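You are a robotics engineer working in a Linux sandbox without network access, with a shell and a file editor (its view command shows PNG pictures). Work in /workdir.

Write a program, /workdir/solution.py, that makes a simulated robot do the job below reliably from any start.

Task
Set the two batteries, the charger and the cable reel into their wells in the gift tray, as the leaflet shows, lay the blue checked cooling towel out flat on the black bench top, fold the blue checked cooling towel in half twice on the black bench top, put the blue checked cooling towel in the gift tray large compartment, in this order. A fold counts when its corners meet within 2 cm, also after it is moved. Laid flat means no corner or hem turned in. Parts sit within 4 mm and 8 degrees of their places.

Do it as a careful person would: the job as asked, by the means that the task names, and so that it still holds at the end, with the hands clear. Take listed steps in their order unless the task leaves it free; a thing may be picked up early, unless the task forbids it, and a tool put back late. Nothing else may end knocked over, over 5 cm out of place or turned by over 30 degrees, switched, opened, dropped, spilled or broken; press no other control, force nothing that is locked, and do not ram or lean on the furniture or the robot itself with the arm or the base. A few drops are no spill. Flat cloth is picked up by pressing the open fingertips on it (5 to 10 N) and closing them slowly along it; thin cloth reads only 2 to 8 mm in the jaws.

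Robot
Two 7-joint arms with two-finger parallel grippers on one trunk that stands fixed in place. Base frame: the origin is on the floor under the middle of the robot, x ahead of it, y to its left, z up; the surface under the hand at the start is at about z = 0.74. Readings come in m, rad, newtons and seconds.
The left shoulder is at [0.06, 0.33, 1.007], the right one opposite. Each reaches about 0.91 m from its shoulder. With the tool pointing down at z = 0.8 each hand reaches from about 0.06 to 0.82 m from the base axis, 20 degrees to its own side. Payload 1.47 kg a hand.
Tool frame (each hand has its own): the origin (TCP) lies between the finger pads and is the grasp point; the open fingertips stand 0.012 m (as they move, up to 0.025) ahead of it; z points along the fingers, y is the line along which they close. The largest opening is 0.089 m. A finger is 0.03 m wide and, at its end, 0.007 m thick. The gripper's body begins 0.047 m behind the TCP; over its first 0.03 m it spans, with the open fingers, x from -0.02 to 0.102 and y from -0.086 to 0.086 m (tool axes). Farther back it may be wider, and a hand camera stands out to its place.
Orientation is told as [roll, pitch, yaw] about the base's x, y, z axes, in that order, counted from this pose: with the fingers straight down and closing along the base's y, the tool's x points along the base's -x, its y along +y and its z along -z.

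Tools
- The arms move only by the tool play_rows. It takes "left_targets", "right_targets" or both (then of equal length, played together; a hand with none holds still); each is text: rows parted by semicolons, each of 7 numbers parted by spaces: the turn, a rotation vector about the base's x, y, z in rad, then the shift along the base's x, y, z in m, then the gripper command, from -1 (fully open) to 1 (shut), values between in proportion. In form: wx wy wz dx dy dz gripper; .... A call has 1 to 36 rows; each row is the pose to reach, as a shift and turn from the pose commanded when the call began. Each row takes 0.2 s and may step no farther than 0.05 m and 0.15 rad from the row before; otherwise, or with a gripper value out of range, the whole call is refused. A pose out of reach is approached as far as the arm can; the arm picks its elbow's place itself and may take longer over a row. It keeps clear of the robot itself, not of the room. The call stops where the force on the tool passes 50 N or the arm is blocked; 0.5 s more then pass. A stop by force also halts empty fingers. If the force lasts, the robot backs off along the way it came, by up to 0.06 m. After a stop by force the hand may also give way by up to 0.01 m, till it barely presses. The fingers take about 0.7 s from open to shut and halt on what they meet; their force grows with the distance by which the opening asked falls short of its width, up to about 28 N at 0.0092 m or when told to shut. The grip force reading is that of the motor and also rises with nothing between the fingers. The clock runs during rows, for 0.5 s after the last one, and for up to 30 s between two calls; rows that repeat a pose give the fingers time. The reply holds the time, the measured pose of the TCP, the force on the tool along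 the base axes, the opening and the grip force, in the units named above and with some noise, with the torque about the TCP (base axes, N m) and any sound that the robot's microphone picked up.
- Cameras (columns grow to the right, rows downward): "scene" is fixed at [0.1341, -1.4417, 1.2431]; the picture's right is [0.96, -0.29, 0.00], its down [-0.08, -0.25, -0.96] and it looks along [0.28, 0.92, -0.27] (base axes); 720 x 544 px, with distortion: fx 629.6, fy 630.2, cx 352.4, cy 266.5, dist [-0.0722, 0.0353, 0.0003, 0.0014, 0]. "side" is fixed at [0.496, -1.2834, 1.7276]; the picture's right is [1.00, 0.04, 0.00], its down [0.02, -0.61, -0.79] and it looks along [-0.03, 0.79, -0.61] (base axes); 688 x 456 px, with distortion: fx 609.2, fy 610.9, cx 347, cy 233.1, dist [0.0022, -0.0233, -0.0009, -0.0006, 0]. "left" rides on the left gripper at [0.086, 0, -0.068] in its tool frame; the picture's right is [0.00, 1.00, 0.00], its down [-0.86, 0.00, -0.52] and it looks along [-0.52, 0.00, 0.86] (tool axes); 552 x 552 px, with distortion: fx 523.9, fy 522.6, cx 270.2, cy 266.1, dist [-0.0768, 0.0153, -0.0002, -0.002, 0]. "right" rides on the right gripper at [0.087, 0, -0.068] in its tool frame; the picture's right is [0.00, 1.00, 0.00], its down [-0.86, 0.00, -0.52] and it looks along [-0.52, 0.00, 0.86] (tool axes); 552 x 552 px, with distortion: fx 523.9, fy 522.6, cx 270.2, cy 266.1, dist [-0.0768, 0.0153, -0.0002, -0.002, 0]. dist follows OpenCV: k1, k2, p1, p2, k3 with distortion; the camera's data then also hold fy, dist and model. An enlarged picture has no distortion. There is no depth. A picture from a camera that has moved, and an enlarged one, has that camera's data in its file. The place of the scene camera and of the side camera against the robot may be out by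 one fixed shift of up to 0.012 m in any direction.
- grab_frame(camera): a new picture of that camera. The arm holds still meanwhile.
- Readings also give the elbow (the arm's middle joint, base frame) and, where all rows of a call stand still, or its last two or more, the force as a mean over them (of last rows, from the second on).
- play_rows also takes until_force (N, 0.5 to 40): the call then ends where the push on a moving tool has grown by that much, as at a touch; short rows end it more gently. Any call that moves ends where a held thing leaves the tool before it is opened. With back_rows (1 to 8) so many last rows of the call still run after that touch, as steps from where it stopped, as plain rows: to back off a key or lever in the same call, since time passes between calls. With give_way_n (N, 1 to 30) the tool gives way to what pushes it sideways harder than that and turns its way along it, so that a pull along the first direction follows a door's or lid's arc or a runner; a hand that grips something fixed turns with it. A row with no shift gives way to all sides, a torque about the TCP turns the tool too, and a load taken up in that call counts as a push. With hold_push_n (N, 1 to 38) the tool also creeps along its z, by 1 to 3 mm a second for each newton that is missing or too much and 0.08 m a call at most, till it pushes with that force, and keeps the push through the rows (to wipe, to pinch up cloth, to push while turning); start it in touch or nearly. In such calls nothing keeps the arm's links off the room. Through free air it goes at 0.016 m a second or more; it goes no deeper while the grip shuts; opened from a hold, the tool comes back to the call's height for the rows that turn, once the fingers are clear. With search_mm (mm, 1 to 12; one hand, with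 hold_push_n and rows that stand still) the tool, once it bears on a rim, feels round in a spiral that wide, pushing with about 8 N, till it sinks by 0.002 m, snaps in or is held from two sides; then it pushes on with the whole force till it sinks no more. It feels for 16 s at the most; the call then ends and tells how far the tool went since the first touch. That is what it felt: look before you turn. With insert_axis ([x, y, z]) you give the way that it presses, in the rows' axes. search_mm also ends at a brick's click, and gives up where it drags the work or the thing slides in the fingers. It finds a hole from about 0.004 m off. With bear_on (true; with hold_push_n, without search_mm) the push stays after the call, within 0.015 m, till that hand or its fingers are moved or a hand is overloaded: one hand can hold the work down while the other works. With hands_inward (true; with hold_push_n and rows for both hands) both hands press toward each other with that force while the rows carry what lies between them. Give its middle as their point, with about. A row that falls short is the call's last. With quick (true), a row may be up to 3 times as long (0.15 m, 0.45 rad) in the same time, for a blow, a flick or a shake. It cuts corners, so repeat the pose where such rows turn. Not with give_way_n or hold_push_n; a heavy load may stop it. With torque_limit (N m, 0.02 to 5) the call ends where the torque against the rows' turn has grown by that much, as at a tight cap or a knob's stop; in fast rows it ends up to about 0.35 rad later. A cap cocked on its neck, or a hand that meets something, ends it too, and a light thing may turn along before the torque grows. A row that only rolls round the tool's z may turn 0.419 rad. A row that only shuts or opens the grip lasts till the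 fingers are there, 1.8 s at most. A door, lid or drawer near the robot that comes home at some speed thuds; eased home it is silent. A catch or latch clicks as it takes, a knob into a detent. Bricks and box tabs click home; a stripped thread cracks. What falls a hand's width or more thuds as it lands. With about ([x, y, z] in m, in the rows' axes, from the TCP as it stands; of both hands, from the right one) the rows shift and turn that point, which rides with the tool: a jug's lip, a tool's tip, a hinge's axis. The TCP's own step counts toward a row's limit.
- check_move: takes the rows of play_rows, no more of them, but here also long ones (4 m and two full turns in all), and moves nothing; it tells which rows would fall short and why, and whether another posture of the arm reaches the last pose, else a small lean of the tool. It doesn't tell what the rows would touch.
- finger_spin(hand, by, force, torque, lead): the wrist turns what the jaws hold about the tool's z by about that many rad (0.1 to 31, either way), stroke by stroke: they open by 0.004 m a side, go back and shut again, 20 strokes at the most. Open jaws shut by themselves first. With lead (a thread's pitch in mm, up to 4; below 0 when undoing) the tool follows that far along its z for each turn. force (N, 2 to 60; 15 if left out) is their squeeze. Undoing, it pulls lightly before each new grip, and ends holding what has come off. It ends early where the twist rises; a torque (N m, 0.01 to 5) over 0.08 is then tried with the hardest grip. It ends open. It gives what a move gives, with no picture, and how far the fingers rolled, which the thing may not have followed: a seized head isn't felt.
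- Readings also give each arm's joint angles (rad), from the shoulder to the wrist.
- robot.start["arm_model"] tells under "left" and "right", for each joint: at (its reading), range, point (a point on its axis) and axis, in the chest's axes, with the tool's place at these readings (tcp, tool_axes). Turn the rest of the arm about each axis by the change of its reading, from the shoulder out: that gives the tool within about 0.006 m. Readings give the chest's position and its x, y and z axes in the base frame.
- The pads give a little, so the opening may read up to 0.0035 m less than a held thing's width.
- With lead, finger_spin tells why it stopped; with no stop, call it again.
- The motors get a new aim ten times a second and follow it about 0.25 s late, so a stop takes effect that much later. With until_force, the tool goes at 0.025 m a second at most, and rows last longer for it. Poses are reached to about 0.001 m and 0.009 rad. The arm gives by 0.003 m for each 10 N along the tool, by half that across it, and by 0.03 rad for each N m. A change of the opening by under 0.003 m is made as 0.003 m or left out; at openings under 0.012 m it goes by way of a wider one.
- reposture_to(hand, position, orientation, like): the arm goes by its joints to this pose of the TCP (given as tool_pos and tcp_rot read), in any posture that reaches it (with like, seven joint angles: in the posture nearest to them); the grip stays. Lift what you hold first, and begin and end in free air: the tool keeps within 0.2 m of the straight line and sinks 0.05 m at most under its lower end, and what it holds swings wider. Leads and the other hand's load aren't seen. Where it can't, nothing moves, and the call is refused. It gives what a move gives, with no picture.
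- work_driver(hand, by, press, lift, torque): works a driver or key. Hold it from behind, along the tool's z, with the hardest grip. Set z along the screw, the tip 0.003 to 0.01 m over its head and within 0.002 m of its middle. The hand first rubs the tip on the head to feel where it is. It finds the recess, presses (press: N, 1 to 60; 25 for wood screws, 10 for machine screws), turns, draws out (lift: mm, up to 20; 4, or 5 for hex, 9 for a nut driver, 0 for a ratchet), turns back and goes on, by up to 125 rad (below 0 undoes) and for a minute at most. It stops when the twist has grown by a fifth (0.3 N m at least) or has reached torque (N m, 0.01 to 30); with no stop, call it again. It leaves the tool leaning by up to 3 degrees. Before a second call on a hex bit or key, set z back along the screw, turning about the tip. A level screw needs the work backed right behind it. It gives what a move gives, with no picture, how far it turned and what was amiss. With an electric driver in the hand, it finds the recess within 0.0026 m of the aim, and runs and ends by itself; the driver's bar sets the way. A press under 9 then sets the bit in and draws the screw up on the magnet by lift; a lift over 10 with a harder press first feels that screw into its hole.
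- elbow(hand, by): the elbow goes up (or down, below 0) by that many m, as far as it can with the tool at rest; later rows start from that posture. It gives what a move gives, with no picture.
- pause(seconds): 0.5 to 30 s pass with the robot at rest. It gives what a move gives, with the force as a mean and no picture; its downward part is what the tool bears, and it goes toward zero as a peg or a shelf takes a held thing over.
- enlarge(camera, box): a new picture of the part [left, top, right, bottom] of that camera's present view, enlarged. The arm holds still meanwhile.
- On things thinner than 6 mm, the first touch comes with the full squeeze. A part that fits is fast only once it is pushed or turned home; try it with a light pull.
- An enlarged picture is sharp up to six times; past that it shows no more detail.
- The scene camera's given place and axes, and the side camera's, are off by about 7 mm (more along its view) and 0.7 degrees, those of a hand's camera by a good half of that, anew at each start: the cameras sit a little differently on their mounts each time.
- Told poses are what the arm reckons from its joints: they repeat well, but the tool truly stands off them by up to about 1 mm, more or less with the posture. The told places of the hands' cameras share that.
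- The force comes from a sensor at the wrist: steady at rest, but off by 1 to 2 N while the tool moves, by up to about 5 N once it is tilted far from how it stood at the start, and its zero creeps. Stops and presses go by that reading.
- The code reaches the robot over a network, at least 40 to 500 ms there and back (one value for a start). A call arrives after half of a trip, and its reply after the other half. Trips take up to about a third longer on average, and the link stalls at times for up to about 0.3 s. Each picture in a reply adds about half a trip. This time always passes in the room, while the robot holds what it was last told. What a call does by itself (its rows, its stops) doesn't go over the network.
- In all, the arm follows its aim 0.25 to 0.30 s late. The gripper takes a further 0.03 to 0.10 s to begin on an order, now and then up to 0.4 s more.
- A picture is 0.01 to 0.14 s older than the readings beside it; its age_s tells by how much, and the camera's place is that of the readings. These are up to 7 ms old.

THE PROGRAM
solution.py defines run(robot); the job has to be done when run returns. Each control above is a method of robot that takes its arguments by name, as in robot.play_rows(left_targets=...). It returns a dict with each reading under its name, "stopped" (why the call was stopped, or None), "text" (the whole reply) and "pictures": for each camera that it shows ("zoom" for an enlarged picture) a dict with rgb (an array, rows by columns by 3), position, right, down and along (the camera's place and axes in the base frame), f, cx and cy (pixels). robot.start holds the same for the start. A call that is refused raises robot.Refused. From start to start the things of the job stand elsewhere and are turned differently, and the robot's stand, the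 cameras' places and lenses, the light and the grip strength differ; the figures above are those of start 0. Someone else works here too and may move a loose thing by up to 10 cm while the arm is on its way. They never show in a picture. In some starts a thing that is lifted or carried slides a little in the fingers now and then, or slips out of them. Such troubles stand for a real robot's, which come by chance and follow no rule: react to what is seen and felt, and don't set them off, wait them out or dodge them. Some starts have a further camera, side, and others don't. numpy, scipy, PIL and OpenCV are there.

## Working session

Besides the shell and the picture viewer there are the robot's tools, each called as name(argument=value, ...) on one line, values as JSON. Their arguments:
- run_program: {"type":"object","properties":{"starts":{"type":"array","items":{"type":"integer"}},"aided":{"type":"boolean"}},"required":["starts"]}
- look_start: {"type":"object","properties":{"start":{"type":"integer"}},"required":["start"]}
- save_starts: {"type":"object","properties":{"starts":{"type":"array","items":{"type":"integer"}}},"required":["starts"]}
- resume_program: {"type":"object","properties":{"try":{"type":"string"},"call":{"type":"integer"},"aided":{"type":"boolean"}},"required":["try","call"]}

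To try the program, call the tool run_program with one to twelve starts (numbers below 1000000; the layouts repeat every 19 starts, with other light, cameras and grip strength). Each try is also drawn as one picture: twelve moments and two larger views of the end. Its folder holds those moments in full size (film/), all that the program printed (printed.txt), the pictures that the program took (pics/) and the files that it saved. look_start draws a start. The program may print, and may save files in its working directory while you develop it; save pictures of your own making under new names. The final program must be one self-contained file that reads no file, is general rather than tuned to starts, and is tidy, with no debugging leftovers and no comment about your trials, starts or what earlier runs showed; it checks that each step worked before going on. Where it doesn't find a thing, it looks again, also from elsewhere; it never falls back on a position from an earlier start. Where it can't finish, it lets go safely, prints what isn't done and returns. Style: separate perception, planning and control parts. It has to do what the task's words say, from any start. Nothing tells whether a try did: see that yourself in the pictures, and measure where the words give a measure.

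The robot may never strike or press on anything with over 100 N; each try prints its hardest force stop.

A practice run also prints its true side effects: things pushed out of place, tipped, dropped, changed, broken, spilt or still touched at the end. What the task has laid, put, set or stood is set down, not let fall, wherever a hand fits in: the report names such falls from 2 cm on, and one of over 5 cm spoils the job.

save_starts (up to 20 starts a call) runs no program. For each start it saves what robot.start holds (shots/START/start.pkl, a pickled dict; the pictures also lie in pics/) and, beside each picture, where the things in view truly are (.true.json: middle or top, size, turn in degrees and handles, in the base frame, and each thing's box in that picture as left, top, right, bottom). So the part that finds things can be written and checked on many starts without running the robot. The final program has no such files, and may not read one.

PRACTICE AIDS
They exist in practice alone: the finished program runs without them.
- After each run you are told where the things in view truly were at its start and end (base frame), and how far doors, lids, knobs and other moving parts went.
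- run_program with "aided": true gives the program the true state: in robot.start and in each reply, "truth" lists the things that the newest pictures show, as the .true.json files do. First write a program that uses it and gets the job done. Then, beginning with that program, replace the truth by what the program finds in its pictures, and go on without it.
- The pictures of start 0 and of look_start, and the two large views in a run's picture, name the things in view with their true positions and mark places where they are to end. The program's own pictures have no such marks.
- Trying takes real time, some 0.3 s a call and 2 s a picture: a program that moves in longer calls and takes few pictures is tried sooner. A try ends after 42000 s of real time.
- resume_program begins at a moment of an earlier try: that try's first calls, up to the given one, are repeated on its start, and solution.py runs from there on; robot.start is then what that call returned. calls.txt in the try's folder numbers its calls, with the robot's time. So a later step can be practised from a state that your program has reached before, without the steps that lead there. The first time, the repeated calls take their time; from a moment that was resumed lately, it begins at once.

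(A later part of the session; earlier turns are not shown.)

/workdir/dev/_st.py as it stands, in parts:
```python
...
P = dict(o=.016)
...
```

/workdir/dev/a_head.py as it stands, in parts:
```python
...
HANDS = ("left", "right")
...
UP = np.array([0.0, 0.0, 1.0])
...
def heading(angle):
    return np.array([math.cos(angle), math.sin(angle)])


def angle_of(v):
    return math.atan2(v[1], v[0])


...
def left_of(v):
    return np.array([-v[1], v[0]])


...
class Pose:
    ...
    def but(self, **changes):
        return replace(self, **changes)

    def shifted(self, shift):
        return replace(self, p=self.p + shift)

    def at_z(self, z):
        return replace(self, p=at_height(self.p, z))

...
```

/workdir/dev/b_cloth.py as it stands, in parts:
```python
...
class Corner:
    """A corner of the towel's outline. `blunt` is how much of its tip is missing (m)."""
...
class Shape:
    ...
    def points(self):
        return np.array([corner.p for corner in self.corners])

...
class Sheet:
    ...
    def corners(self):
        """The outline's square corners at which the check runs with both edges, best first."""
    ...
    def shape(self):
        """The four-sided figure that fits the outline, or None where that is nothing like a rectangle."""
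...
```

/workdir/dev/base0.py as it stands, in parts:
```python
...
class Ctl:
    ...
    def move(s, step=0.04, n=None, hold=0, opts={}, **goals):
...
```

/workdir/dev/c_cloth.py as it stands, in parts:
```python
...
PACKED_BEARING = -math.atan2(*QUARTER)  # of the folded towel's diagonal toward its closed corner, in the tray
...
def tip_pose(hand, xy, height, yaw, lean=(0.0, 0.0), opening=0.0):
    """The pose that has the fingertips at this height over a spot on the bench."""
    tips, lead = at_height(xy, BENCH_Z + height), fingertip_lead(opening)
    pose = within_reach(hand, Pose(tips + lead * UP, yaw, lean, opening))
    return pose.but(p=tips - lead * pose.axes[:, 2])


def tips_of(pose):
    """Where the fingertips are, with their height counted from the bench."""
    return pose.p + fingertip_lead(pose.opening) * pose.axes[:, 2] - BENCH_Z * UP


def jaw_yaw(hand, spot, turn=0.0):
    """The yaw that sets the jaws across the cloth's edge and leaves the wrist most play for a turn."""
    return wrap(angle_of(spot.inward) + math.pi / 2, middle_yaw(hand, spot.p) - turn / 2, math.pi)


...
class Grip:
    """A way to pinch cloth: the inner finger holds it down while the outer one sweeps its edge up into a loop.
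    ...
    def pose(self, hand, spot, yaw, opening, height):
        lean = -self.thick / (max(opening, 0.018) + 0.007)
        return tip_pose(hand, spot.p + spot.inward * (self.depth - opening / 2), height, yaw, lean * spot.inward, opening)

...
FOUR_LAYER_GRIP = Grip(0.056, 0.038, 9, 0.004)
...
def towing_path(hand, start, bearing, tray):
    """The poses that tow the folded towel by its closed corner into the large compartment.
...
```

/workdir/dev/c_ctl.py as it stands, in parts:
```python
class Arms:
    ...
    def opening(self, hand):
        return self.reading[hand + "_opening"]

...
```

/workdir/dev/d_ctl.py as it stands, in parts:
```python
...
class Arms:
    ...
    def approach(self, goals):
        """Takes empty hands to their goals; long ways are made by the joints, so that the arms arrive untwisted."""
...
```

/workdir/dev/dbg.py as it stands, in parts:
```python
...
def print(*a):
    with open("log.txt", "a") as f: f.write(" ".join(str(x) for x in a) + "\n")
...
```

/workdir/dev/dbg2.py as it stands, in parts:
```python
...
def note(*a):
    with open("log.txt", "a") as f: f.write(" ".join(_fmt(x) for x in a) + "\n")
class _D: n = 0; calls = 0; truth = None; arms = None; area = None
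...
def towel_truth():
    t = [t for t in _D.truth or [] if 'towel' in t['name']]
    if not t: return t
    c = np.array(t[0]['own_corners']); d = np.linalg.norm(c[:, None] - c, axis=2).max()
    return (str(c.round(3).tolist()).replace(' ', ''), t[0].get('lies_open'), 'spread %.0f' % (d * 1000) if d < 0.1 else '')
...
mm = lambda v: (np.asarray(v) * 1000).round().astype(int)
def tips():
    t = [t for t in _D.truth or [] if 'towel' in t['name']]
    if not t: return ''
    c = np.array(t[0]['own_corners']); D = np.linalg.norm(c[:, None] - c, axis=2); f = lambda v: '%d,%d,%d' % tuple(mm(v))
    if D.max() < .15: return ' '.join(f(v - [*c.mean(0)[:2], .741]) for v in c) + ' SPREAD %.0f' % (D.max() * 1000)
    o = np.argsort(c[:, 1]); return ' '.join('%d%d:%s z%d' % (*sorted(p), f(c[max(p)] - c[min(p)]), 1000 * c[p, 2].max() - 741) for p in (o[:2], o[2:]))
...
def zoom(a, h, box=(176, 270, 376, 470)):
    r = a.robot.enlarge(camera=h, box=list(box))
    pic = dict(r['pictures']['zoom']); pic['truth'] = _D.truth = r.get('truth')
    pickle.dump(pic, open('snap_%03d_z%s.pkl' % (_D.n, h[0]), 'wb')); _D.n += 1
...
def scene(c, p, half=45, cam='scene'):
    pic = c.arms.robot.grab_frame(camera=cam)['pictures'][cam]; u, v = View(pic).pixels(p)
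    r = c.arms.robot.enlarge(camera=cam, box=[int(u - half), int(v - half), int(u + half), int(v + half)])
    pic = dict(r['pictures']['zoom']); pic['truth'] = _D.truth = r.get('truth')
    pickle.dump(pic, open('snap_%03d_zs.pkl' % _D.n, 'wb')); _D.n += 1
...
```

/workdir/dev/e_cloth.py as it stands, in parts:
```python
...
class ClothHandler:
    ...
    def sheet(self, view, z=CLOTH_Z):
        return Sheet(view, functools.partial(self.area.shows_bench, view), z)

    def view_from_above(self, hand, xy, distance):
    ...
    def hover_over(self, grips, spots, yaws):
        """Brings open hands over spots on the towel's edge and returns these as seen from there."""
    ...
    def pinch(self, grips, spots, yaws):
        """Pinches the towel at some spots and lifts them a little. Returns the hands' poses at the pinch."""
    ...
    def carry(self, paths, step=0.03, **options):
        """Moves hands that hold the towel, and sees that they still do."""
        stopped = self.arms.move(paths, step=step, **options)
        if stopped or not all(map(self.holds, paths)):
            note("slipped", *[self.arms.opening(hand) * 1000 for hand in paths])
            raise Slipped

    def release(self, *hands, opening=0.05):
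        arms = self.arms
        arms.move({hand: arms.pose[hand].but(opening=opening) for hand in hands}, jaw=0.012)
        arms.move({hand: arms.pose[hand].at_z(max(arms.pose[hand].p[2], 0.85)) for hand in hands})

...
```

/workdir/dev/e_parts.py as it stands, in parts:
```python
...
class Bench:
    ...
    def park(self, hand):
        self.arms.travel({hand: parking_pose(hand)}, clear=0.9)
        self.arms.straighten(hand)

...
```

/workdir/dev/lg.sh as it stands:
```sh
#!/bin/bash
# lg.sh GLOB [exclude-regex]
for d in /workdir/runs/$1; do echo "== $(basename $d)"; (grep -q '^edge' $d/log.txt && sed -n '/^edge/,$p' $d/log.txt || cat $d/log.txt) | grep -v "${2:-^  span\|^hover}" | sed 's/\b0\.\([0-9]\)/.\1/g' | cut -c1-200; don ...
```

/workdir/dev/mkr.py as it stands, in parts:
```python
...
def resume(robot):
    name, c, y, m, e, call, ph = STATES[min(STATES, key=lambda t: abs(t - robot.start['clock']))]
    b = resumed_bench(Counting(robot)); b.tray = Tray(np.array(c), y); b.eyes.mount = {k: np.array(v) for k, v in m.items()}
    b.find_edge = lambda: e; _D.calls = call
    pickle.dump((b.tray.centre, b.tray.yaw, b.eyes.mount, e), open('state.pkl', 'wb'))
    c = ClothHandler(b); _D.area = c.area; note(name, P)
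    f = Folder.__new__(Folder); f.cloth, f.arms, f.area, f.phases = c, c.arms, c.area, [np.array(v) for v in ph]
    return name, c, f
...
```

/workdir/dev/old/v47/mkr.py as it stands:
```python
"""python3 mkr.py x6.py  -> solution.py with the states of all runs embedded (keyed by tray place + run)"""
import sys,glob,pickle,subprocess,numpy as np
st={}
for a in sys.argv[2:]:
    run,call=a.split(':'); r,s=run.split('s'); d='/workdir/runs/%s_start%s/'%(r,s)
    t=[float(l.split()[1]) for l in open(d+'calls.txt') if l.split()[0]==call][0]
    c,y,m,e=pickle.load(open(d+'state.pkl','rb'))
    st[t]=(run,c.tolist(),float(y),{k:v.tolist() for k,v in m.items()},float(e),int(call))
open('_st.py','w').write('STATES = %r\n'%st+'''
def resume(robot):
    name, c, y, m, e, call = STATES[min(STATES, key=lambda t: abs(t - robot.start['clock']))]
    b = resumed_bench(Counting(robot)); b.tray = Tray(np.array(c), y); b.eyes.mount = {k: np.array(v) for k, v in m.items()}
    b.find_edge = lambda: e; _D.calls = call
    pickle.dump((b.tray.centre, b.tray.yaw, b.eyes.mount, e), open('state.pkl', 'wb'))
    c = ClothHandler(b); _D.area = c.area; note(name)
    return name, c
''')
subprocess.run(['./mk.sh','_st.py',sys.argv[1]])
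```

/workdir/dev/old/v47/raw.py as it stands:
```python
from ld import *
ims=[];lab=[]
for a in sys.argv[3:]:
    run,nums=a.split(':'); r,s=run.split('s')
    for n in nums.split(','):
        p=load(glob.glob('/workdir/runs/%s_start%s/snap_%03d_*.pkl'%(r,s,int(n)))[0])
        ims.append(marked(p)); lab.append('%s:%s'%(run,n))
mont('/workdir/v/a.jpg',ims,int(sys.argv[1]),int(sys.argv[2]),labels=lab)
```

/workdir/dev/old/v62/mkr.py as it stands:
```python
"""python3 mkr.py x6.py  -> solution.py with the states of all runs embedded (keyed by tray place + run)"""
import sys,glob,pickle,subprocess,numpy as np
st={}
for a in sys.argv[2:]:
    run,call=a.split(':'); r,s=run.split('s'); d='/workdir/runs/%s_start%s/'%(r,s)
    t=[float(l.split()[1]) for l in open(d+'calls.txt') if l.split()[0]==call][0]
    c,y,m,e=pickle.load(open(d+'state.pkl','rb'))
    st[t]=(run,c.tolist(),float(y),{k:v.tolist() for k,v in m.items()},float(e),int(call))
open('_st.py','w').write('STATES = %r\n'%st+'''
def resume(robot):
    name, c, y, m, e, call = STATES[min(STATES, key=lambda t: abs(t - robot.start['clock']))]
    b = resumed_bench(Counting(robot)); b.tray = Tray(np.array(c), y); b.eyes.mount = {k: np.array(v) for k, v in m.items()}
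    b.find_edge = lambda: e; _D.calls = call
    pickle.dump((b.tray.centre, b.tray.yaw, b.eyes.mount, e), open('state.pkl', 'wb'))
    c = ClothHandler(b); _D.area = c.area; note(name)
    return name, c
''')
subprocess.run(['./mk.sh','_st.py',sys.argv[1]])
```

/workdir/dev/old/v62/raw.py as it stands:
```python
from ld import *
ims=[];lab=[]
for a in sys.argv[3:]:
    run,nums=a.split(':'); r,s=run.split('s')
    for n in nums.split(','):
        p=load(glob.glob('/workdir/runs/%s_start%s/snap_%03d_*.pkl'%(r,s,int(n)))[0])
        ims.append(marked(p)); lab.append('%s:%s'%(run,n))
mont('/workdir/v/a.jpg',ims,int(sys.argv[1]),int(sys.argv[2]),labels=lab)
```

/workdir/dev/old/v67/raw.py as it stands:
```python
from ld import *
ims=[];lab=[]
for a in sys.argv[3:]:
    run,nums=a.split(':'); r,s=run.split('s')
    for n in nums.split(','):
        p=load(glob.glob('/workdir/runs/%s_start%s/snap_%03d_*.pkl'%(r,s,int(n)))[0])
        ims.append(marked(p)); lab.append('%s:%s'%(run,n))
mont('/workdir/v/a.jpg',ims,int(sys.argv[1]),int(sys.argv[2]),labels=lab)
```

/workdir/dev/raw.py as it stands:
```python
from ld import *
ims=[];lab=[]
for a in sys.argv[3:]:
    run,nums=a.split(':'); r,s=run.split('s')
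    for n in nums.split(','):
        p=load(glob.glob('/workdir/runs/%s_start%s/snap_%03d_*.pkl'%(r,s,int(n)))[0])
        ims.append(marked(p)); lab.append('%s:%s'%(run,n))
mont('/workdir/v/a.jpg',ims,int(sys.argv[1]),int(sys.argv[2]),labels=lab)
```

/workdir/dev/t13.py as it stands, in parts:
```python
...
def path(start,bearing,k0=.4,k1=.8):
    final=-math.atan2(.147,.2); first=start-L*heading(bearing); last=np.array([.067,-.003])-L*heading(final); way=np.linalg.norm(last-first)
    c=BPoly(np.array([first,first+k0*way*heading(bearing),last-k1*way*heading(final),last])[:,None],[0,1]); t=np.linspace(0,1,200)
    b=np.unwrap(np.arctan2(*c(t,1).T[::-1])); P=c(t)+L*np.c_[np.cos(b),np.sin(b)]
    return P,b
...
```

View /workdir/v/a.jpg

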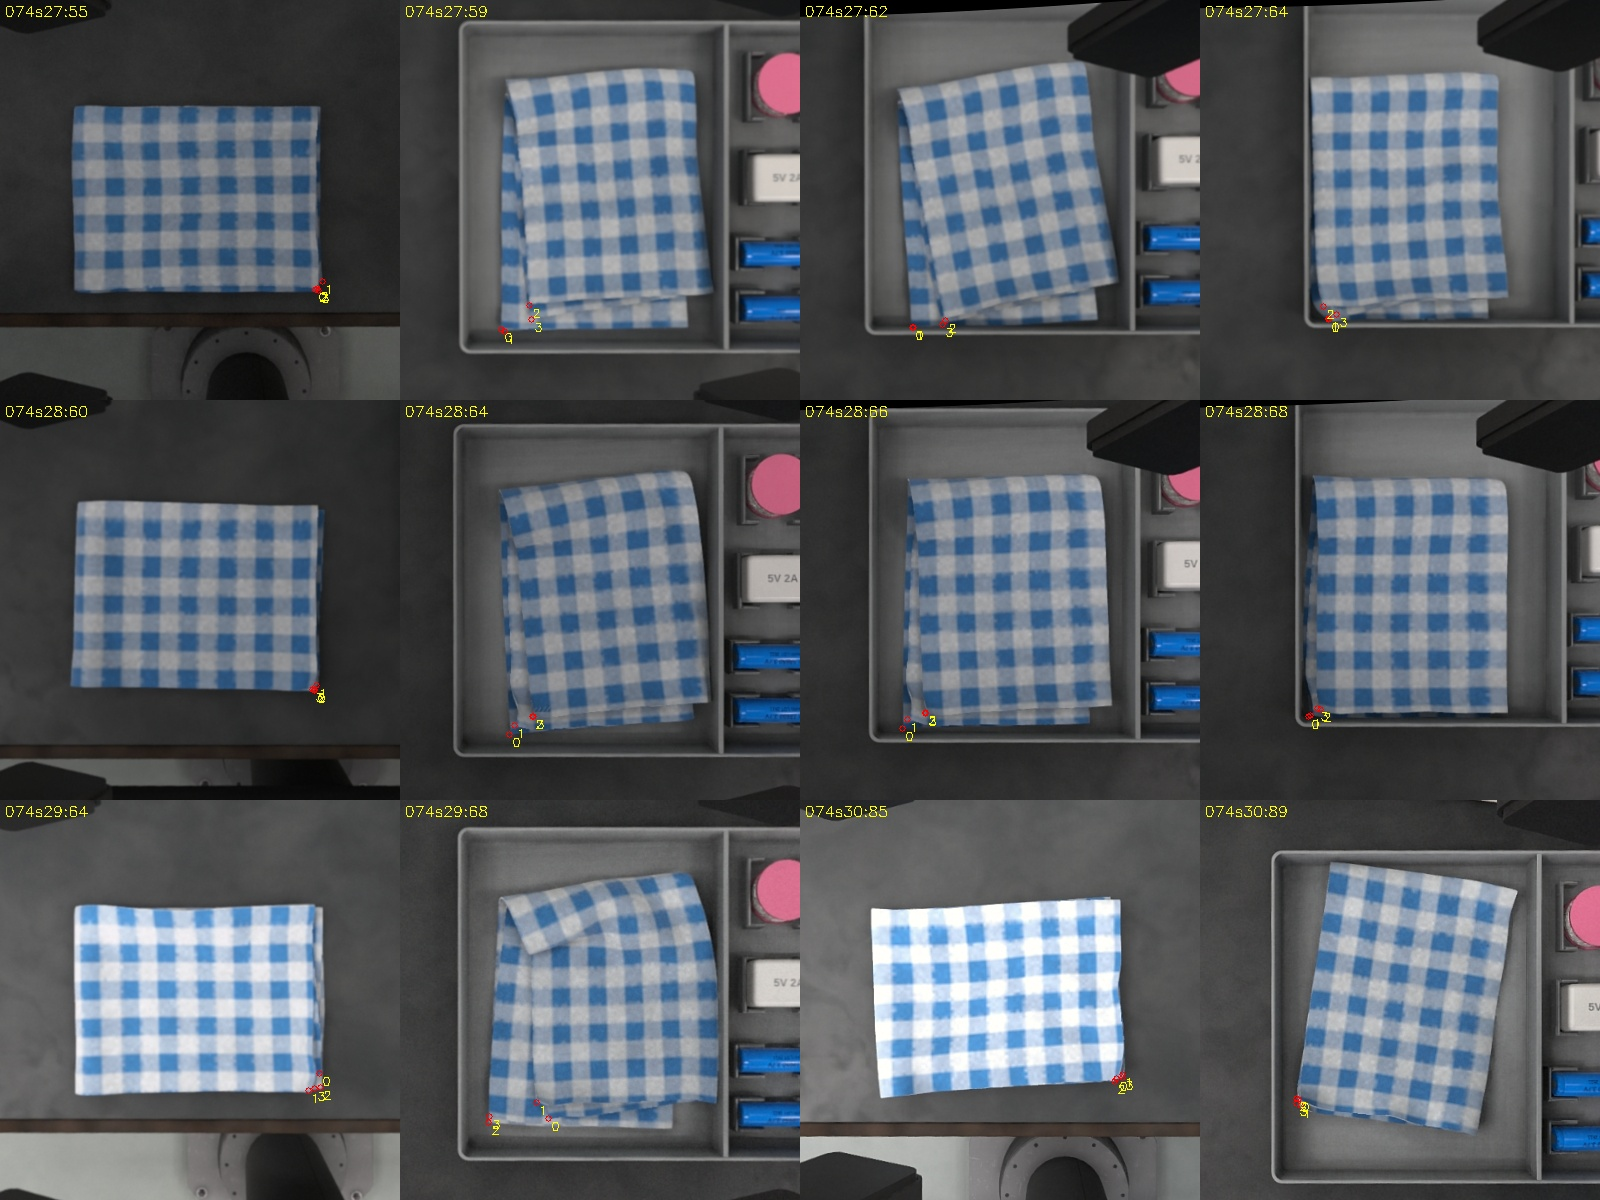

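```bash
cd /workdir/runs; cat > /tmp/a.py <<'EOF'
import glob,re,ast,numpy as np
for d in sorted(glob.glob('0[4-7]*_start*')):
    try: L=open(d+'/log.txt').read().split('\n')
    except: continue
    for i,l in enumerate(L):
        if l.startswith('== tow'):
            before=next((x for x in L[i::-1] if 'SPREAD' in x or 'spread' in x),'')
            seg=L[i:i+12]; t=[x.split('touch')[1].strip() for x in seg if 'touch' in x]; p=[x for x in seg if x.startswith('pinched')][:1]; k=[x for x in seg if x.startswith('packed')][:1]
            if not k: continue
            m=re.search(r'\[\[.*?\]\]',k[0].split(')',2)[-1]); c=np.array(ast.literal_eval(m.group(0))) if m else None
            h=[x for x in seg if x.startswith('hover')][:1]
            print(d,before.split()[-1],re.sub(r'(\.\d)\d*',r'\1',' '.join(t)),p,c is not None and ((c[2:].mean(0)-c[:2].mean(0))*1000).round(), k[0].split()[-1])
EOF
python3 /tmp/a.py; grep -h "pinched\|touch" 04[4-6]*/log.txt | head -40
```

```text
048_start20 13 (4.0 3.0 5.6 28.3) (5.0 3.0 8.7 -8.7) ['pinched 6.000'] [  9. -16.   4.] 21
048_start21 24 (4.0 1.5 5.8 9.1) ['pinched 4.400'] [  7. -11.  -7.] 24
048_start23 25 (4.0 1.5 5.1 9.9) ['pinched 6.000'] [ -4. -18.  10.] 23
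048_start24 17 (4.0 2.3 5.6 7.3) ['pinched 6.100'] [-4. 16. -7.] 22
048_start25 36 (4.0 2.6 3.2 36.2) (5.0 2.3 8.1 3.6) (0.0 8.0 6.0 -10.9) ['pinched 7.100'] [  9. -22.   2.] 35
048_start25 27 (4.0 1.8 4.6 27.2) (5.0 1.8 7.5 -10.2) ['pinched 4.300'] [14. -8. 11.] 31
048_start26 55 (4.0 2.8 2.7 -1.3) ['pinched 4.400'] [  6. -13.  13.] 39
060_start25 106 (4.0 1.8 4.0 6.8) ['pinched 10.400'] [  4.  22. -19.] 0.280
061_start25 37 (4.0 1.8 3.7 -3.5) ['pinched 6.000'] [ -8. -25.   7.] 34
063_start21 13 (4.0 2.0 5.9 17.0) (4.5 2.0 9.3 0.1) ['pinched 4.400'] [  9. -10. -14.] 21
063_start22 21 (4.0 2.1 4.9 4.4) ['pinched 4.800'] [  3. -24.  18.] 38
063_start26 60 (4.0 2.3 3.8 -6.9) ['pinched 4.800'] [-9. 25. -1.] 60
071_start22 85 (4.0 2.1 5.3 -22.4) ['pinched 6.000'] [ -6. -46.   7.] 89
074_start27 10 (4.0 3.2 6.2 20.7) (4.6 3.5 9.4 -11.1) ['pinched 3.200'] [ 15. -22.   2.] 29
074_start28 17 (4.0 2.6 4.7 51.2) (5.0 2.5 8.0 -4.3) ['pinched 4.000'] [ 12. -17.   4.] 28
074_start29 24 (4.0 2.0 6.1 24.4) (4.8 2.1 9.8 -0.5) (0.0 7.9 7.5 -7.2) ['pinched 2.800'] [-10.  43. -10.] 48
074_start30 22 (4.0 1.8 5.1 -11.4) ['pinched 5.900'] [ -1.   5. -16.] 21
  touch (4.000 2.615 6.830 30.471)
  touch (5.000 2.726 9.930 2.890)
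pinched 6.500
  touch (4.000 1.822 8.390 -0.874)
pinched 4.400
  touch (4.000 2.213 7.330 16.104)
  touch (4.455 2.321 10.420 -12.360)
pinched 6.500
```

```bash
cd /workdir/dev; tail -2 ../runs/073_start22/calls.txt | cut -c1-100; cat > x21.py <<'EOF'
def shear(tag, bearing):
    C = np.array([t for t in _D.truth if 'towel' in t['name']][0]['own_corners']); R = np.array([heading(bearing), left_of(heading(bearing))])
    note(tag, _D.n - 1, ' '.join('%d,%d,%d' % (*mm(R @ (q[:2] - C[:, :2].mean(0))), mm(q[2] - .741)) for q in C), 'SPREAD %.0f' % (1000 * np.linalg.norm(C[:, None] - C, axis=2).max()))
def run(robot):
    name, c, f = resume(robot); a = c.arms; hand = 'right'; tray = c.area.tray
    a.move({h: a.pose[h].at_z(max(.86, a.pose[h].p[2])) for h in HANDS}); c.bench.park('left')
    c.last_seen = np.array(P.get('at', [.36, .13])); shape = c.sheet(c.view_from_above(hand, c.last_seen, .38), .746).shape
    corner, bearing = shape.corners[2], angle_of(shape.points[2] - shape.points[0]); shear('before', bearing)
    if P.get('cross', 1):
        o = P.get('o', .07); grip = Grip(o, o / 2, P.get('push', 7), 0.0)
        spot = Corner(corner.p + P.get('d', .025) * corner.inward, left_of(corner.inward))
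    else:
        grip, spot = replace(FOUR_LAYER_GRIP, **P.get('grip', {})), corner
    yaw = jaw_yaw(hand, spot, 1.5 * (tray.yaw + PACKED_BEARING - bearing))
    a.approach({hand: grip.start(hand, spot, yaw).shifted(.06 * UP)})
    if P.get('cross', 1):
        at = lambda o, h: tip_pose(hand, spot.p, h, yaw, opening=o)
        a.move({hand: at(o, .007)}, step=.01, settle=2); a.move({hand: at(o, .007)}, settle=8, hold_push_n=grip.push)
        h = tips_of(a.pose[hand])[2]; note('down', h * 1000)
        a.move({hand: [at(q, h) for q in np.linspace(o, .014, 9)[1:]]}, hold_push_n=grip.push)
        a.move({hand: a.pose[hand].shifted(.002 * UP)}); a.move({hand: a.pose[hand].but(opening=0.)}); note('pinched', a.opening(hand) * 1000)
        start = a.pose[hand]; c.carry({hand: at(0., .02)}); zoom(a, hand, (76, 130, 476, 530))
    else:
        start = c.pinch({hand: grip}, {hand: spot}, {hand: yaw})[hand]
    shear('lifted', bearing); path = towing_path(hand, start, bearing, tray); n = len(path)
    for part in (path[:n // 2], path[n // 2:3 * n // 4], path[3 * n // 4:]):
        c.carry({hand: part}, step=.025); scene(c, tips_of(a.pose[hand]) + [-.04, .06, .72], 70); shear('towed', bearing + a.pose[hand].yaw - yaw)
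    c.release(hand, opening=.04); bearing += a.pose[hand].yaw - yaw
    c.view_from_above(hand, tips_of(a.pose[hand])[:2] - .1 * heading(bearing), .38); shear('packed', bearing)
EOF
python3 mkr.py x21.py 'cross=1' 073s22:314:063s22
```

```text
313 580.7 s grab_frame
314 581.1 s enlarge
```

resume_program(try="073_start22", call=314, aided=true)

```text
start 22: the program ran to its end; ended at 639 s after 29 calls; force stops 0; side effects: none; picture: runs/075_start22/film.png
truly, at the start (base frame, m): gift battery middle [0.286, -0.175, 0.749], turned 32.0 degrees; gift battery middle [0.322, -0.037, 0.749], turned 176.0 degrees; charger middle [0.314, -0.354, 0.751], turned 91.0 degrees; cable reel middle [0.31, 0.077, 0.749], turned -21.0 degrees; blue checked cooling towel middle [0.591, 0.446, 0.757], its own corners [[0.529, 0.506, 0.741], [0.492, 0.44, 0.741], [0.719, 0.453, 0.742], [0.753, 0.472, 0.741]], 29% lying open; black bench top top [0.62, 0.13, 0.74], turned 90.0 degrees; gift tray large compartment top [0.51, -0.141, 0.744], turned -90.0 degrees; gift tray middle [0.51, -0.19, 0.755], turned -90.0 degrees
truly, at the end (base frame, m): gift battery middle [0.458, -0.29, 0.753], turned 0.0 degrees; gift battery middle [0.416, -0.291, 0.753], turned 0.0 degrees; charger middle [0.518, -0.29, 0.755], turned -89.0 degrees; cable reel middle [0.59, -0.29, 0.753], turned -56.0 degrees; blue checked cooling towel middle [0.494, -0.171, 0.755], its own corners [[0.389, -0.148, 0.758], [0.389, -0.143, 0.76], [0.383, -0.15, 0.773], [0.382, -0.187, 0.782]], 20% lying open; black bench top top [0.62, 0.13, 0.74], turned 90.0 degrees; gift tray large compartment top [0.51, -0.141, 0.744], turned -90.0 degrees; gift tray middle [0.51, -0.19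, 0.755], turned -90.0 degrees; leaflet middle [0.849, -0.127, 0.873], turned -93.0 degrees
```

```bash
cd /workdir/dev; R=$(ls ../runs | tail -1); ./lg.sh "$R" '^  span'; python3 raw.py 3 450 ${R:0:3}s22:0,1,2,3,4,5
```

```text
== 075_start22
073s22 {'cross': 1}
before 0 3,3,1 0,-3,0 3,8,4 -6,-8,8 SPREAD 19
down 1.905
pinched 7.200
lifted 1 2,2,1 0,-6,0 4,11,4 -5,-7,8 SPREAD 20
towed 2 0,-1,3 4,0,1 -11,1,9 7,-1,10 SPREAD 19
towed 3 -2,12,0 -8,17,0 -2,-7,21 13,-23,6 SPREAD 46
towed 4 1,8,17 -2,12,19 -7,7,33 9,-26,42 SPREAD 46
packed 5 -2,9,17 -5,13,19 -6,4,32 14,-27,41 SPREAD 50
```

View /workdir/v/a.jpg

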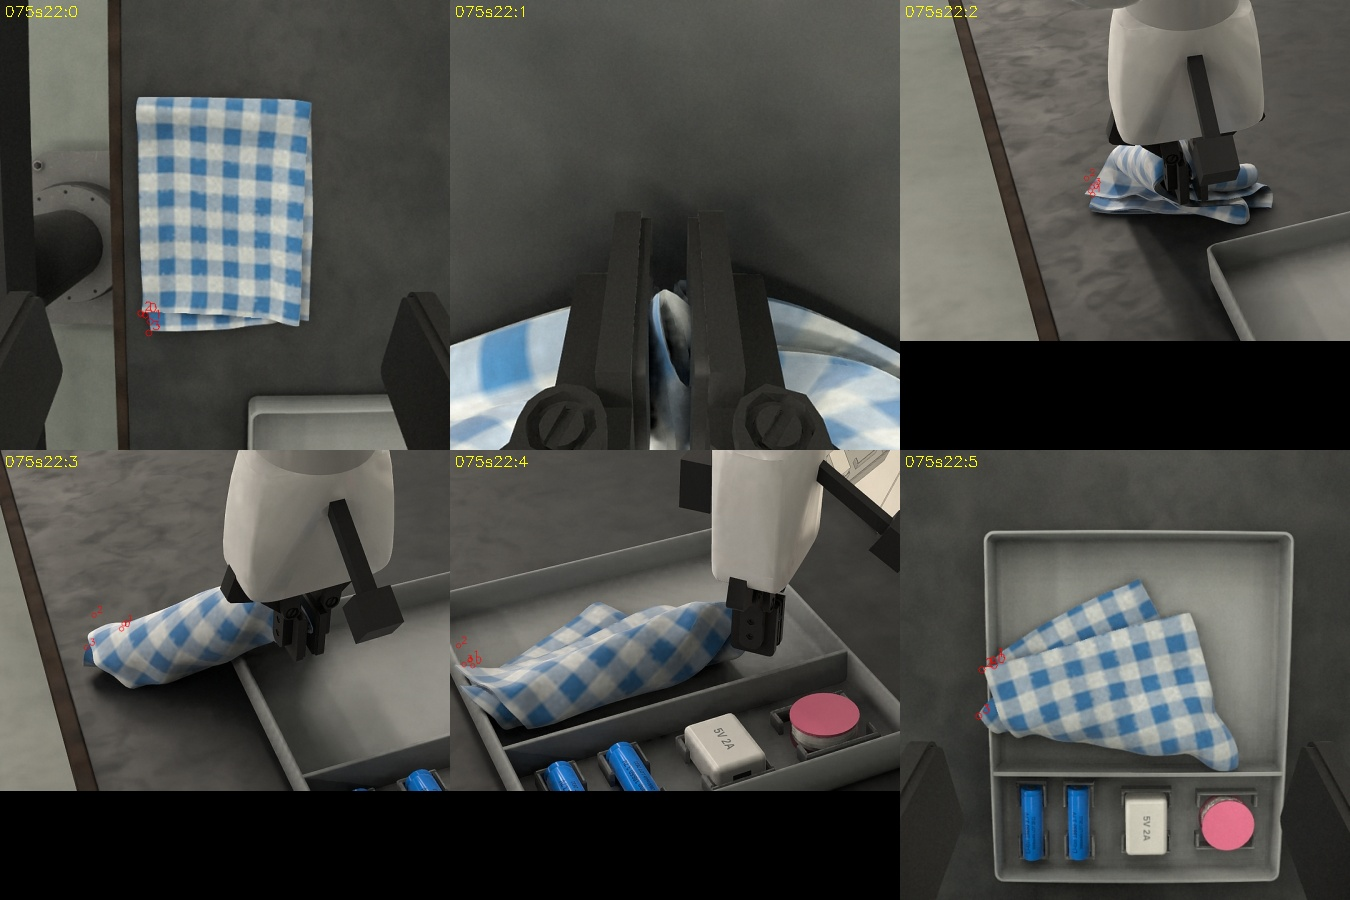

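```bash
cd /workdir/dev; python3 mkr.py x21.py 'cross=0'
```

```text
(no output)
```

resume_program(try="073_start22", call=314, aided=true)

```text
start 22: the program ran to its end; ended at 633 s after 29 calls; force stops 0; side effects: none; picture: runs/076_start22/film.png
truly, at the start (base frame, m): gift battery middle [0.286, -0.175, 0.749], turned 32.0 degrees; gift battery middle [0.322, -0.037, 0.749], turned 176.0 degrees; charger middle [0.314, -0.354, 0.751], turned 91.0 degrees; cable reel middle [0.31, 0.077, 0.749], turned -21.0 degrees; blue checked cooling towel middle [0.591, 0.446, 0.757], its own corners [[0.529, 0.506, 0.741], [0.492, 0.44, 0.741], [0.719, 0.453, 0.742], [0.753, 0.472, 0.741]], 29% lying open; black bench top top [0.62, 0.13, 0.74], turned 90.0 degrees; gift tray large compartment top [0.51, -0.141, 0.744], turned -90.0 degrees; gift tray middle [0.51, -0.19, 0.755], turned -90.0 degrees
truly, at the end (base frame, m): gift battery middle [0.458, -0.29, 0.753], turned 0.0 degrees; gift battery middle [0.416, -0.291, 0.753], turned 0.0 degrees; charger middle [0.518, -0.29, 0.755], turned -89.0 degrees; cable reel middle [0.59, -0.29, 0.753], turned -56.0 degrees; blue checked cooling towel middle [0.515, -0.144, 0.748], its own corners [[0.432, -0.065, 0.746], [0.426, -0.066, 0.745], [0.439, -0.062, 0.75], [0.422, -0.067, 0.753]], 26% lying open; black bench top top [0.62, 0.13, 0.74], turned 90.0 degrees; gift tray large compartment top [0.51, -0.141, 0.744], turned -90.0 degrees; gift tray middle [0.51, -0.19, 0.755], turned -90.0 degrees; leaflet middle [0.849, -0.127, 0.873], turned -93.0 degrees
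```

```bash
cd /workdir/dev; R=$(ls ../runs | tail -1); ./lg.sh "$R" '^  span'; python3 raw.py 3 450 ${R:0:3}s22:0,1,2,3,4,5
```

```text
== 076_start22
073s22 {'cross': 0}
before 0 3,3,1 0,-3,0 3,8,4 -6,-8,8 SPREAD 19
  touch (4.000 2.515 4.480 20.478)
  touch (4.674 2.318 8.260 6.707)
pinched 5.200
gripped 1 [-121 -155   -9]
lifted 1 2,3,1 -1,-5,0 4,9,4 -5,-8,8 SPREAD 19
towed 2 2,3,1 -1,-5,0 4,9,4 -5,-7,8 SPREAD 18
towed 3 3,3,1 -2,-4,0 6,8,3 -7,-6,8 SPREAD 19
towed 4 2,1,5 -3,-3,4 5,7,9 -5,-6,12 SPREAD 17
packed 5 2,1,5 -3,-3,4 6,8,9 -5,-6,12 SPREAD 18
```

View /workdir/v/a.jpg

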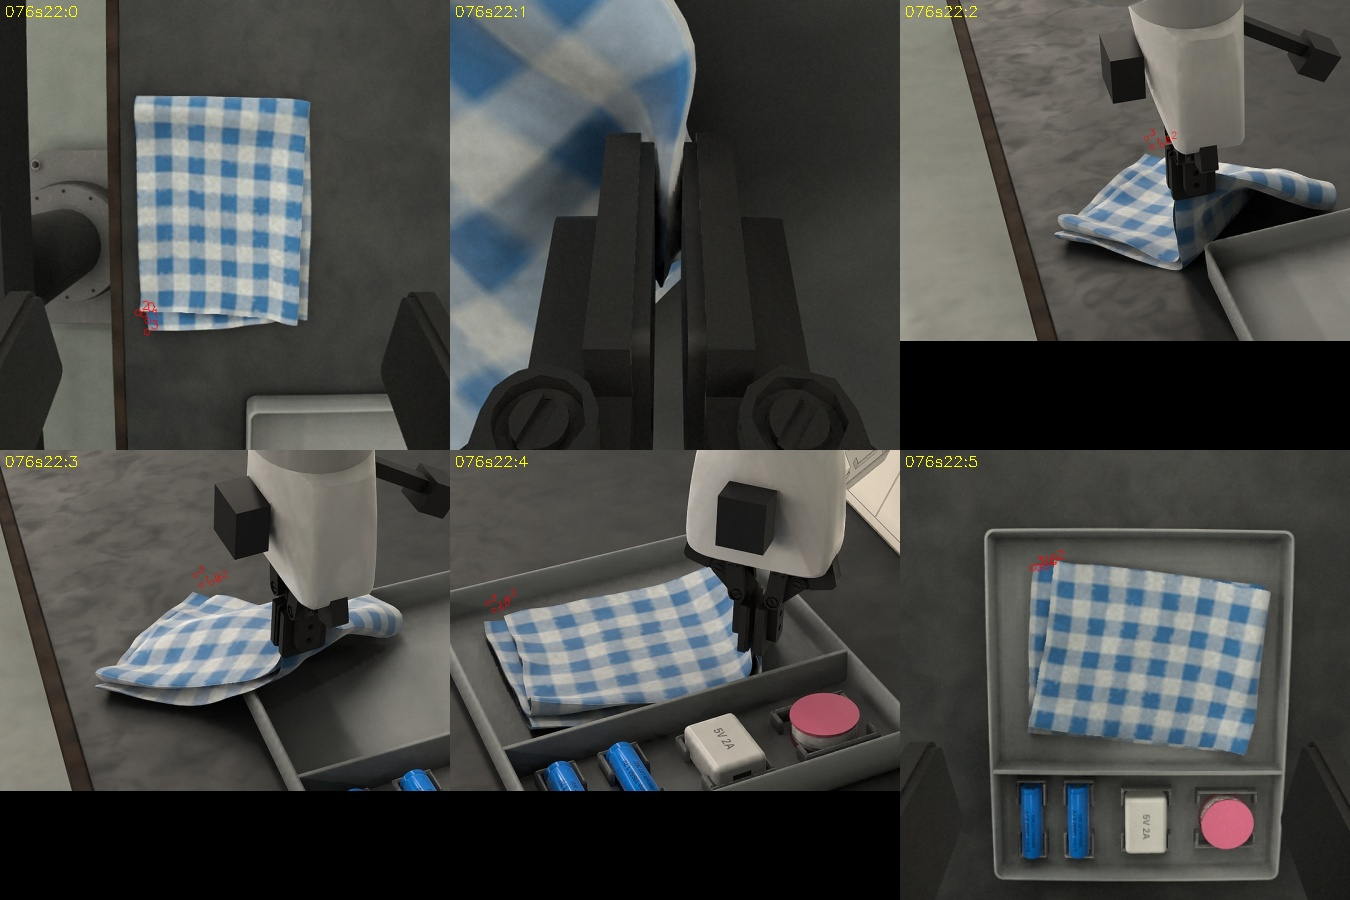

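```bash
cd /workdir/dev; python3 mkr.py x21.py 'cross=0,grip=dict(depth=.030)'
```

```text
(no output)
```

resume_program(try="073_start22", call=314, aided=true)

```text
start 22: the program ran to its end; ended at 633 s after 29 calls; force stops 0; side effects: none; picture: runs/077_start22/film.png
truly, at the start (base frame, m): gift battery middle [0.286, -0.175, 0.749], turned 32.0 degrees; gift battery middle [0.322, -0.037, 0.749], turned 176.0 degrees; charger middle [0.314, -0.354, 0.751], turned 91.0 degrees; cable reel middle [0.31, 0.077, 0.749], turned -21.0 degrees; blue checked cooling towel middle [0.591, 0.446, 0.757], its own corners [[0.529, 0.506, 0.741], [0.492, 0.44, 0.741], [0.719, 0.453, 0.742], [0.753, 0.472, 0.741]], 29% lying open; black bench top top [0.62, 0.13, 0.74], turned 90.0 degrees; gift tray large compartment top [0.51, -0.141, 0.744], turned -90.0 degrees; gift tray middle [0.51, -0.19, 0.755], turned -90.0 degrees
truly, at the end (base frame, m): gift battery middle [0.458, -0.29, 0.753], turned 0.0 degrees; gift battery middle [0.416, -0.291, 0.753], turned 0.0 degrees; charger middle [0.518, -0.29, 0.755], turned -89.0 degrees; cable reel middle [0.59, -0.29, 0.753], turned -56.0 degrees; blue checked cooling towel middle [0.51, -0.143, 0.748], its own corners [[0.423, -0.068, 0.746], [0.418, -0.07, 0.745], [0.43, -0.064, 0.75], [0.414, -0.07, 0.753]], 26% lying open; black bench top top [0.62, 0.13, 0.74], turned 90.0 degrees; gift tray large compartment top [0.51, -0.141, 0.744], turned -90.0 degrees; gift tray middle [0.51, -0.19, 0.755], turned -90.0 degrees; leaflet middle [0.849, -0.127, 0.873], turned -93.0 degrees
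```

```bash
cd /workdir/dev; python3 mkr.py x21.py 'cross=0,grip=dict(depth=.048,opening=.066)'
```

```text
(no output)
```

resume_program(try="073_start22", call=314, aided=true)

```text
start 22: the program ran to its end; ended at 637 s after 29 calls; force stops 0; side effects: none; picture: runs/078_start22/film.png
truly, at the start (base frame, m): gift battery middle [0.286, -0.175, 0.749], turned 32.0 degrees; gift battery middle [0.322, -0.037, 0.749], turned 176.0 degrees; charger middle [0.314, -0.354, 0.751], turned 91.0 degrees; cable reel middle [0.31, 0.077, 0.749], turned -21.0 degrees; blue checked cooling towel middle [0.591, 0.446, 0.757], its own corners [[0.529, 0.506, 0.741], [0.492, 0.44, 0.741], [0.719, 0.453, 0.742], [0.753, 0.472, 0.741]], 29% lying open; black bench top top [0.62, 0.13, 0.74], turned 90.0 degrees; gift tray large compartment top [0.51, -0.141, 0.744], turned -90.0 degrees; gift tray middle [0.51, -0.19, 0.755], turned -90.0 degrees
truly, at the end (base frame, m): gift battery middle [0.458, -0.29, 0.753], turned 0.0 degrees; gift battery middle [0.416, -0.291, 0.753], turned 0.0 degrees; charger middle [0.518, -0.29, 0.755], turned -89.0 degrees; cable reel middle [0.59, -0.29, 0.753], turned -56.0 degrees; blue checked cooling towel middle [0.514, -0.155, 0.747], its own corners [[0.422, -0.082, 0.746], [0.418, -0.083, 0.745], [0.431, -0.083, 0.75], [0.414, -0.089, 0.754]], 26% lying open; black bench top top [0.62, 0.13, 0.74], turned 90.0 degrees; gift tray large compartment top [0.51, -0.141, 0.744], turned -90.0 degrees; gift tray middle [0.51, -0.19, 0.755], turned -90.0 degrees; leaflet middle [0.849, -0.127, 0.873], turned -93.0 degrees
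```

```bash
cd /workdir/dev; ./lg.sh "07[78]*" '^  span'; python3 raw.py 3 450 077s22:1,4,5 078s22:1,4,5
```

```text
== 077_start22
073s22 {'cross': 0, 'grip': {'depth': .03}}
before 0 3,3,1 0,-3,0 3,8,4 -6,-8,8 SPREAD 19
  touch (4.000 2.616 4.820 15.260)
  touch (4.413 2.618 8.790 7.319)
pinched 3.600
gripped 1 [-129 -159  -10]
lifted 1 3,2,1 -1,-5,0 4,9,4 -5,-7,8 SPREAD 19
towed 2 2,3,1 0,-5,0 2,10,4 -4,-8,8 SPREAD 19
towed 3 3,2,1 -1,-5,0 5,8,4 -6,-6,8 SPREAD 18
towed 4 2,1,5 -2,-3,4 5,7,9 -5,-5,12 SPREAD 16
packed 5 1,1,5 -2,-3,4 5,8,9 -5,-6,12 SPREAD 17
== 078_start22
073s22 {'cross': 0, 'grip': {'depth': .048, 'opening': .066}}
before 0 3,3,1 0,-3,0 3,8,4 -6,-8,8 SPREAD 19
  touch (4.000 2.184 5.140 22.947)
  touch (4.797 1.992 7.880 1.936)
pinched 6.000
gripped 1 [-116 -150   -8]
lifted 1 2,3,1 -2,-5,0 6,9,5 -5,-7,8 SPREAD 20
towed 2 1,3,1 -2,-5,0 6,10,5 -5,-8,8 SPREAD 21
towed 3 1,3,1 -3,-4,0 7,7,3 -5,-7,8 SPREAD 20
towed 4 -1,2,5 -3,-1,4 7,6,9 -3,-8,13 SPREAD 18
packed 5 -1,2,5 -3,-1,4 7,6,9 -3,-8,13 SPREAD 18
```

View /workdir/v/a.jpg

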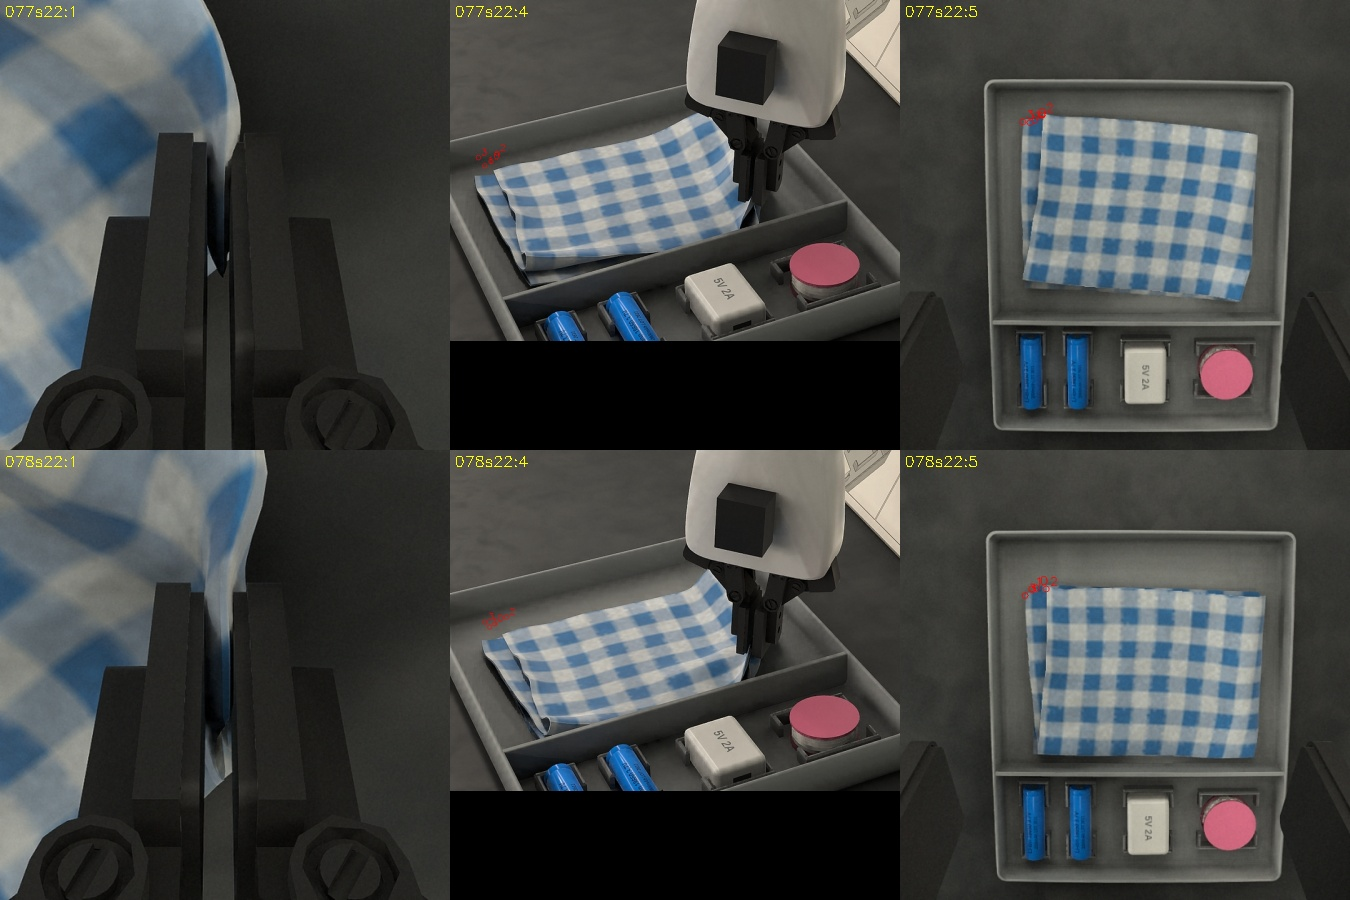

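```bash
cd /workdir/dev; python3 - <<'EOF'
s=open('x21.py').read()
s=s.replace("    a.approach({hand: grip.start(hand, spot, yaw).shifted(.06 * UP)})\n","    if P.get('hover'): spot = c.hover_over({hand: grip}, {hand: spot}, {hand: yaw})[hand]\n    else: a.approach({hand: grip.start(hand, spot, yaw).shifted(.06 * UP)})\n")
s=s.replace("for part in (path[:n // 2], path[n // 2:3 * n // 4], path[3 * n // 4:]):","for part in (path[:n // 4], path[n // 4:n // 2], path[n // 2:3 * n // 4], path[3 * n // 4:]):")
open('x21.py','w').write(s)
EOF
python3 mkr.py x21.py 'cross=0,hover=1,at=[.41,.06]' 074s27:346:45
```

```text
(no output)
```

resume_program(try="074_start27", call=346, aided=true)

```text
start 27: the program ran to its end; ended at 648 s after 33 calls; force stops 0; side effects: none; picture: runs/079_start27/film.png
truly, at the start (base frame, m): gift battery middle [0.387, -0.179, 0.749], turned 14.0 degrees; gift battery middle [0.445, 0.004, 0.749], turned -126.0 degrees; charger middle [0.369, -0.394, 0.751], turned 27.0 degrees; cable reel middle [0.524, -0.04, 0.749], turned -97.0 degrees; blue checked cooling towel middle [0.635, 0.386, 0.756], its own corners [[0.574, 0.431, 0.741], [0.522, 0.37, 0.741], [0.751, 0.408, 0.742], [0.757, 0.475, 0.741]], 30% lying open; black bench top top [0.67, -0.02, 0.74], turned 90.0 degrees; gift tray large compartment top [0.56, -0.291, 0.744], turned -90.0 degrees; gift tray middle [0.56, -0.34, 0.755], turned -90.0 degrees
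truly, at the end (base frame, m): gift battery middle [0.508, -0.441, 0.754], turned 0.0 degrees; gift battery middle [0.466, -0.441, 0.753], turned 0.0 degrees; charger middle [0.568, -0.439, 0.755], turned -90.0 degrees; cable reel middle [0.64, -0.441, 0.753], turned -99.0 degrees; blue checked cooling towel middle [0.531, -0.322, 0.759], its own corners [[0.422, -0.314, 0.788], [0.431, -0.309, 0.781], [0.462, -0.339, 0.81], [0.429, -0.349, 0.783]], 17% lying open; black bench top top [0.67, -0.02, 0.74], turned 90.0 degrees; gift tray large compartment top [0.56, -0.291, 0.744], turned -90.0 degrees; gift tray middle [0.56, -0.34, 0.755], turned -90.0 degrees; leaflet middle [0.832, -0.302, 0.873], turned -99.0 degrees
```

```bash
cd /workdir/dev; ./lg.sh "079*" '^  span'; python3 raw.py 4 400 079s27:0,1,2,3,4,5,6,7
```

```text
== 079_start27
074s27 {'cross': 0, 'hover': 1, 'at': [.41, .06]}
before 0 0,3,1 0,-6,3 1,1,11 -1,2,10 SPREAD 10
hover right 1 [.49  .155] [ 4.716 -4.637] 3.011 1.319
  touch (4.000 3.714 6.320 19.672)
  touch (4.634 3.727 9.250 -8.459)
pinched 3.200
gripped 2 [-120 -164   -3]
lifted 2 -3,4,3 -2,-6,4 5,2,10 0,0,11 SPREAD 12
towed 3 -3,1,4 -1,-6,5 4,5,9 0,0,10 SPREAD 13
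towed 4 -1,-1,3 6,0,3 -4,1,8 -1,0,7 SPREAD 11
towed 5 -16,10,5 -14,16,3 32,-30,0 -2,4,0 SPREAD 66
towed 6 -20,3,46 -15,12,40 28,7,68 7,-22,43 SPREAD 53
packed 7 -19,4,47 -15,13,40 28,5,69 6,-22,42 SPREAD 52
```

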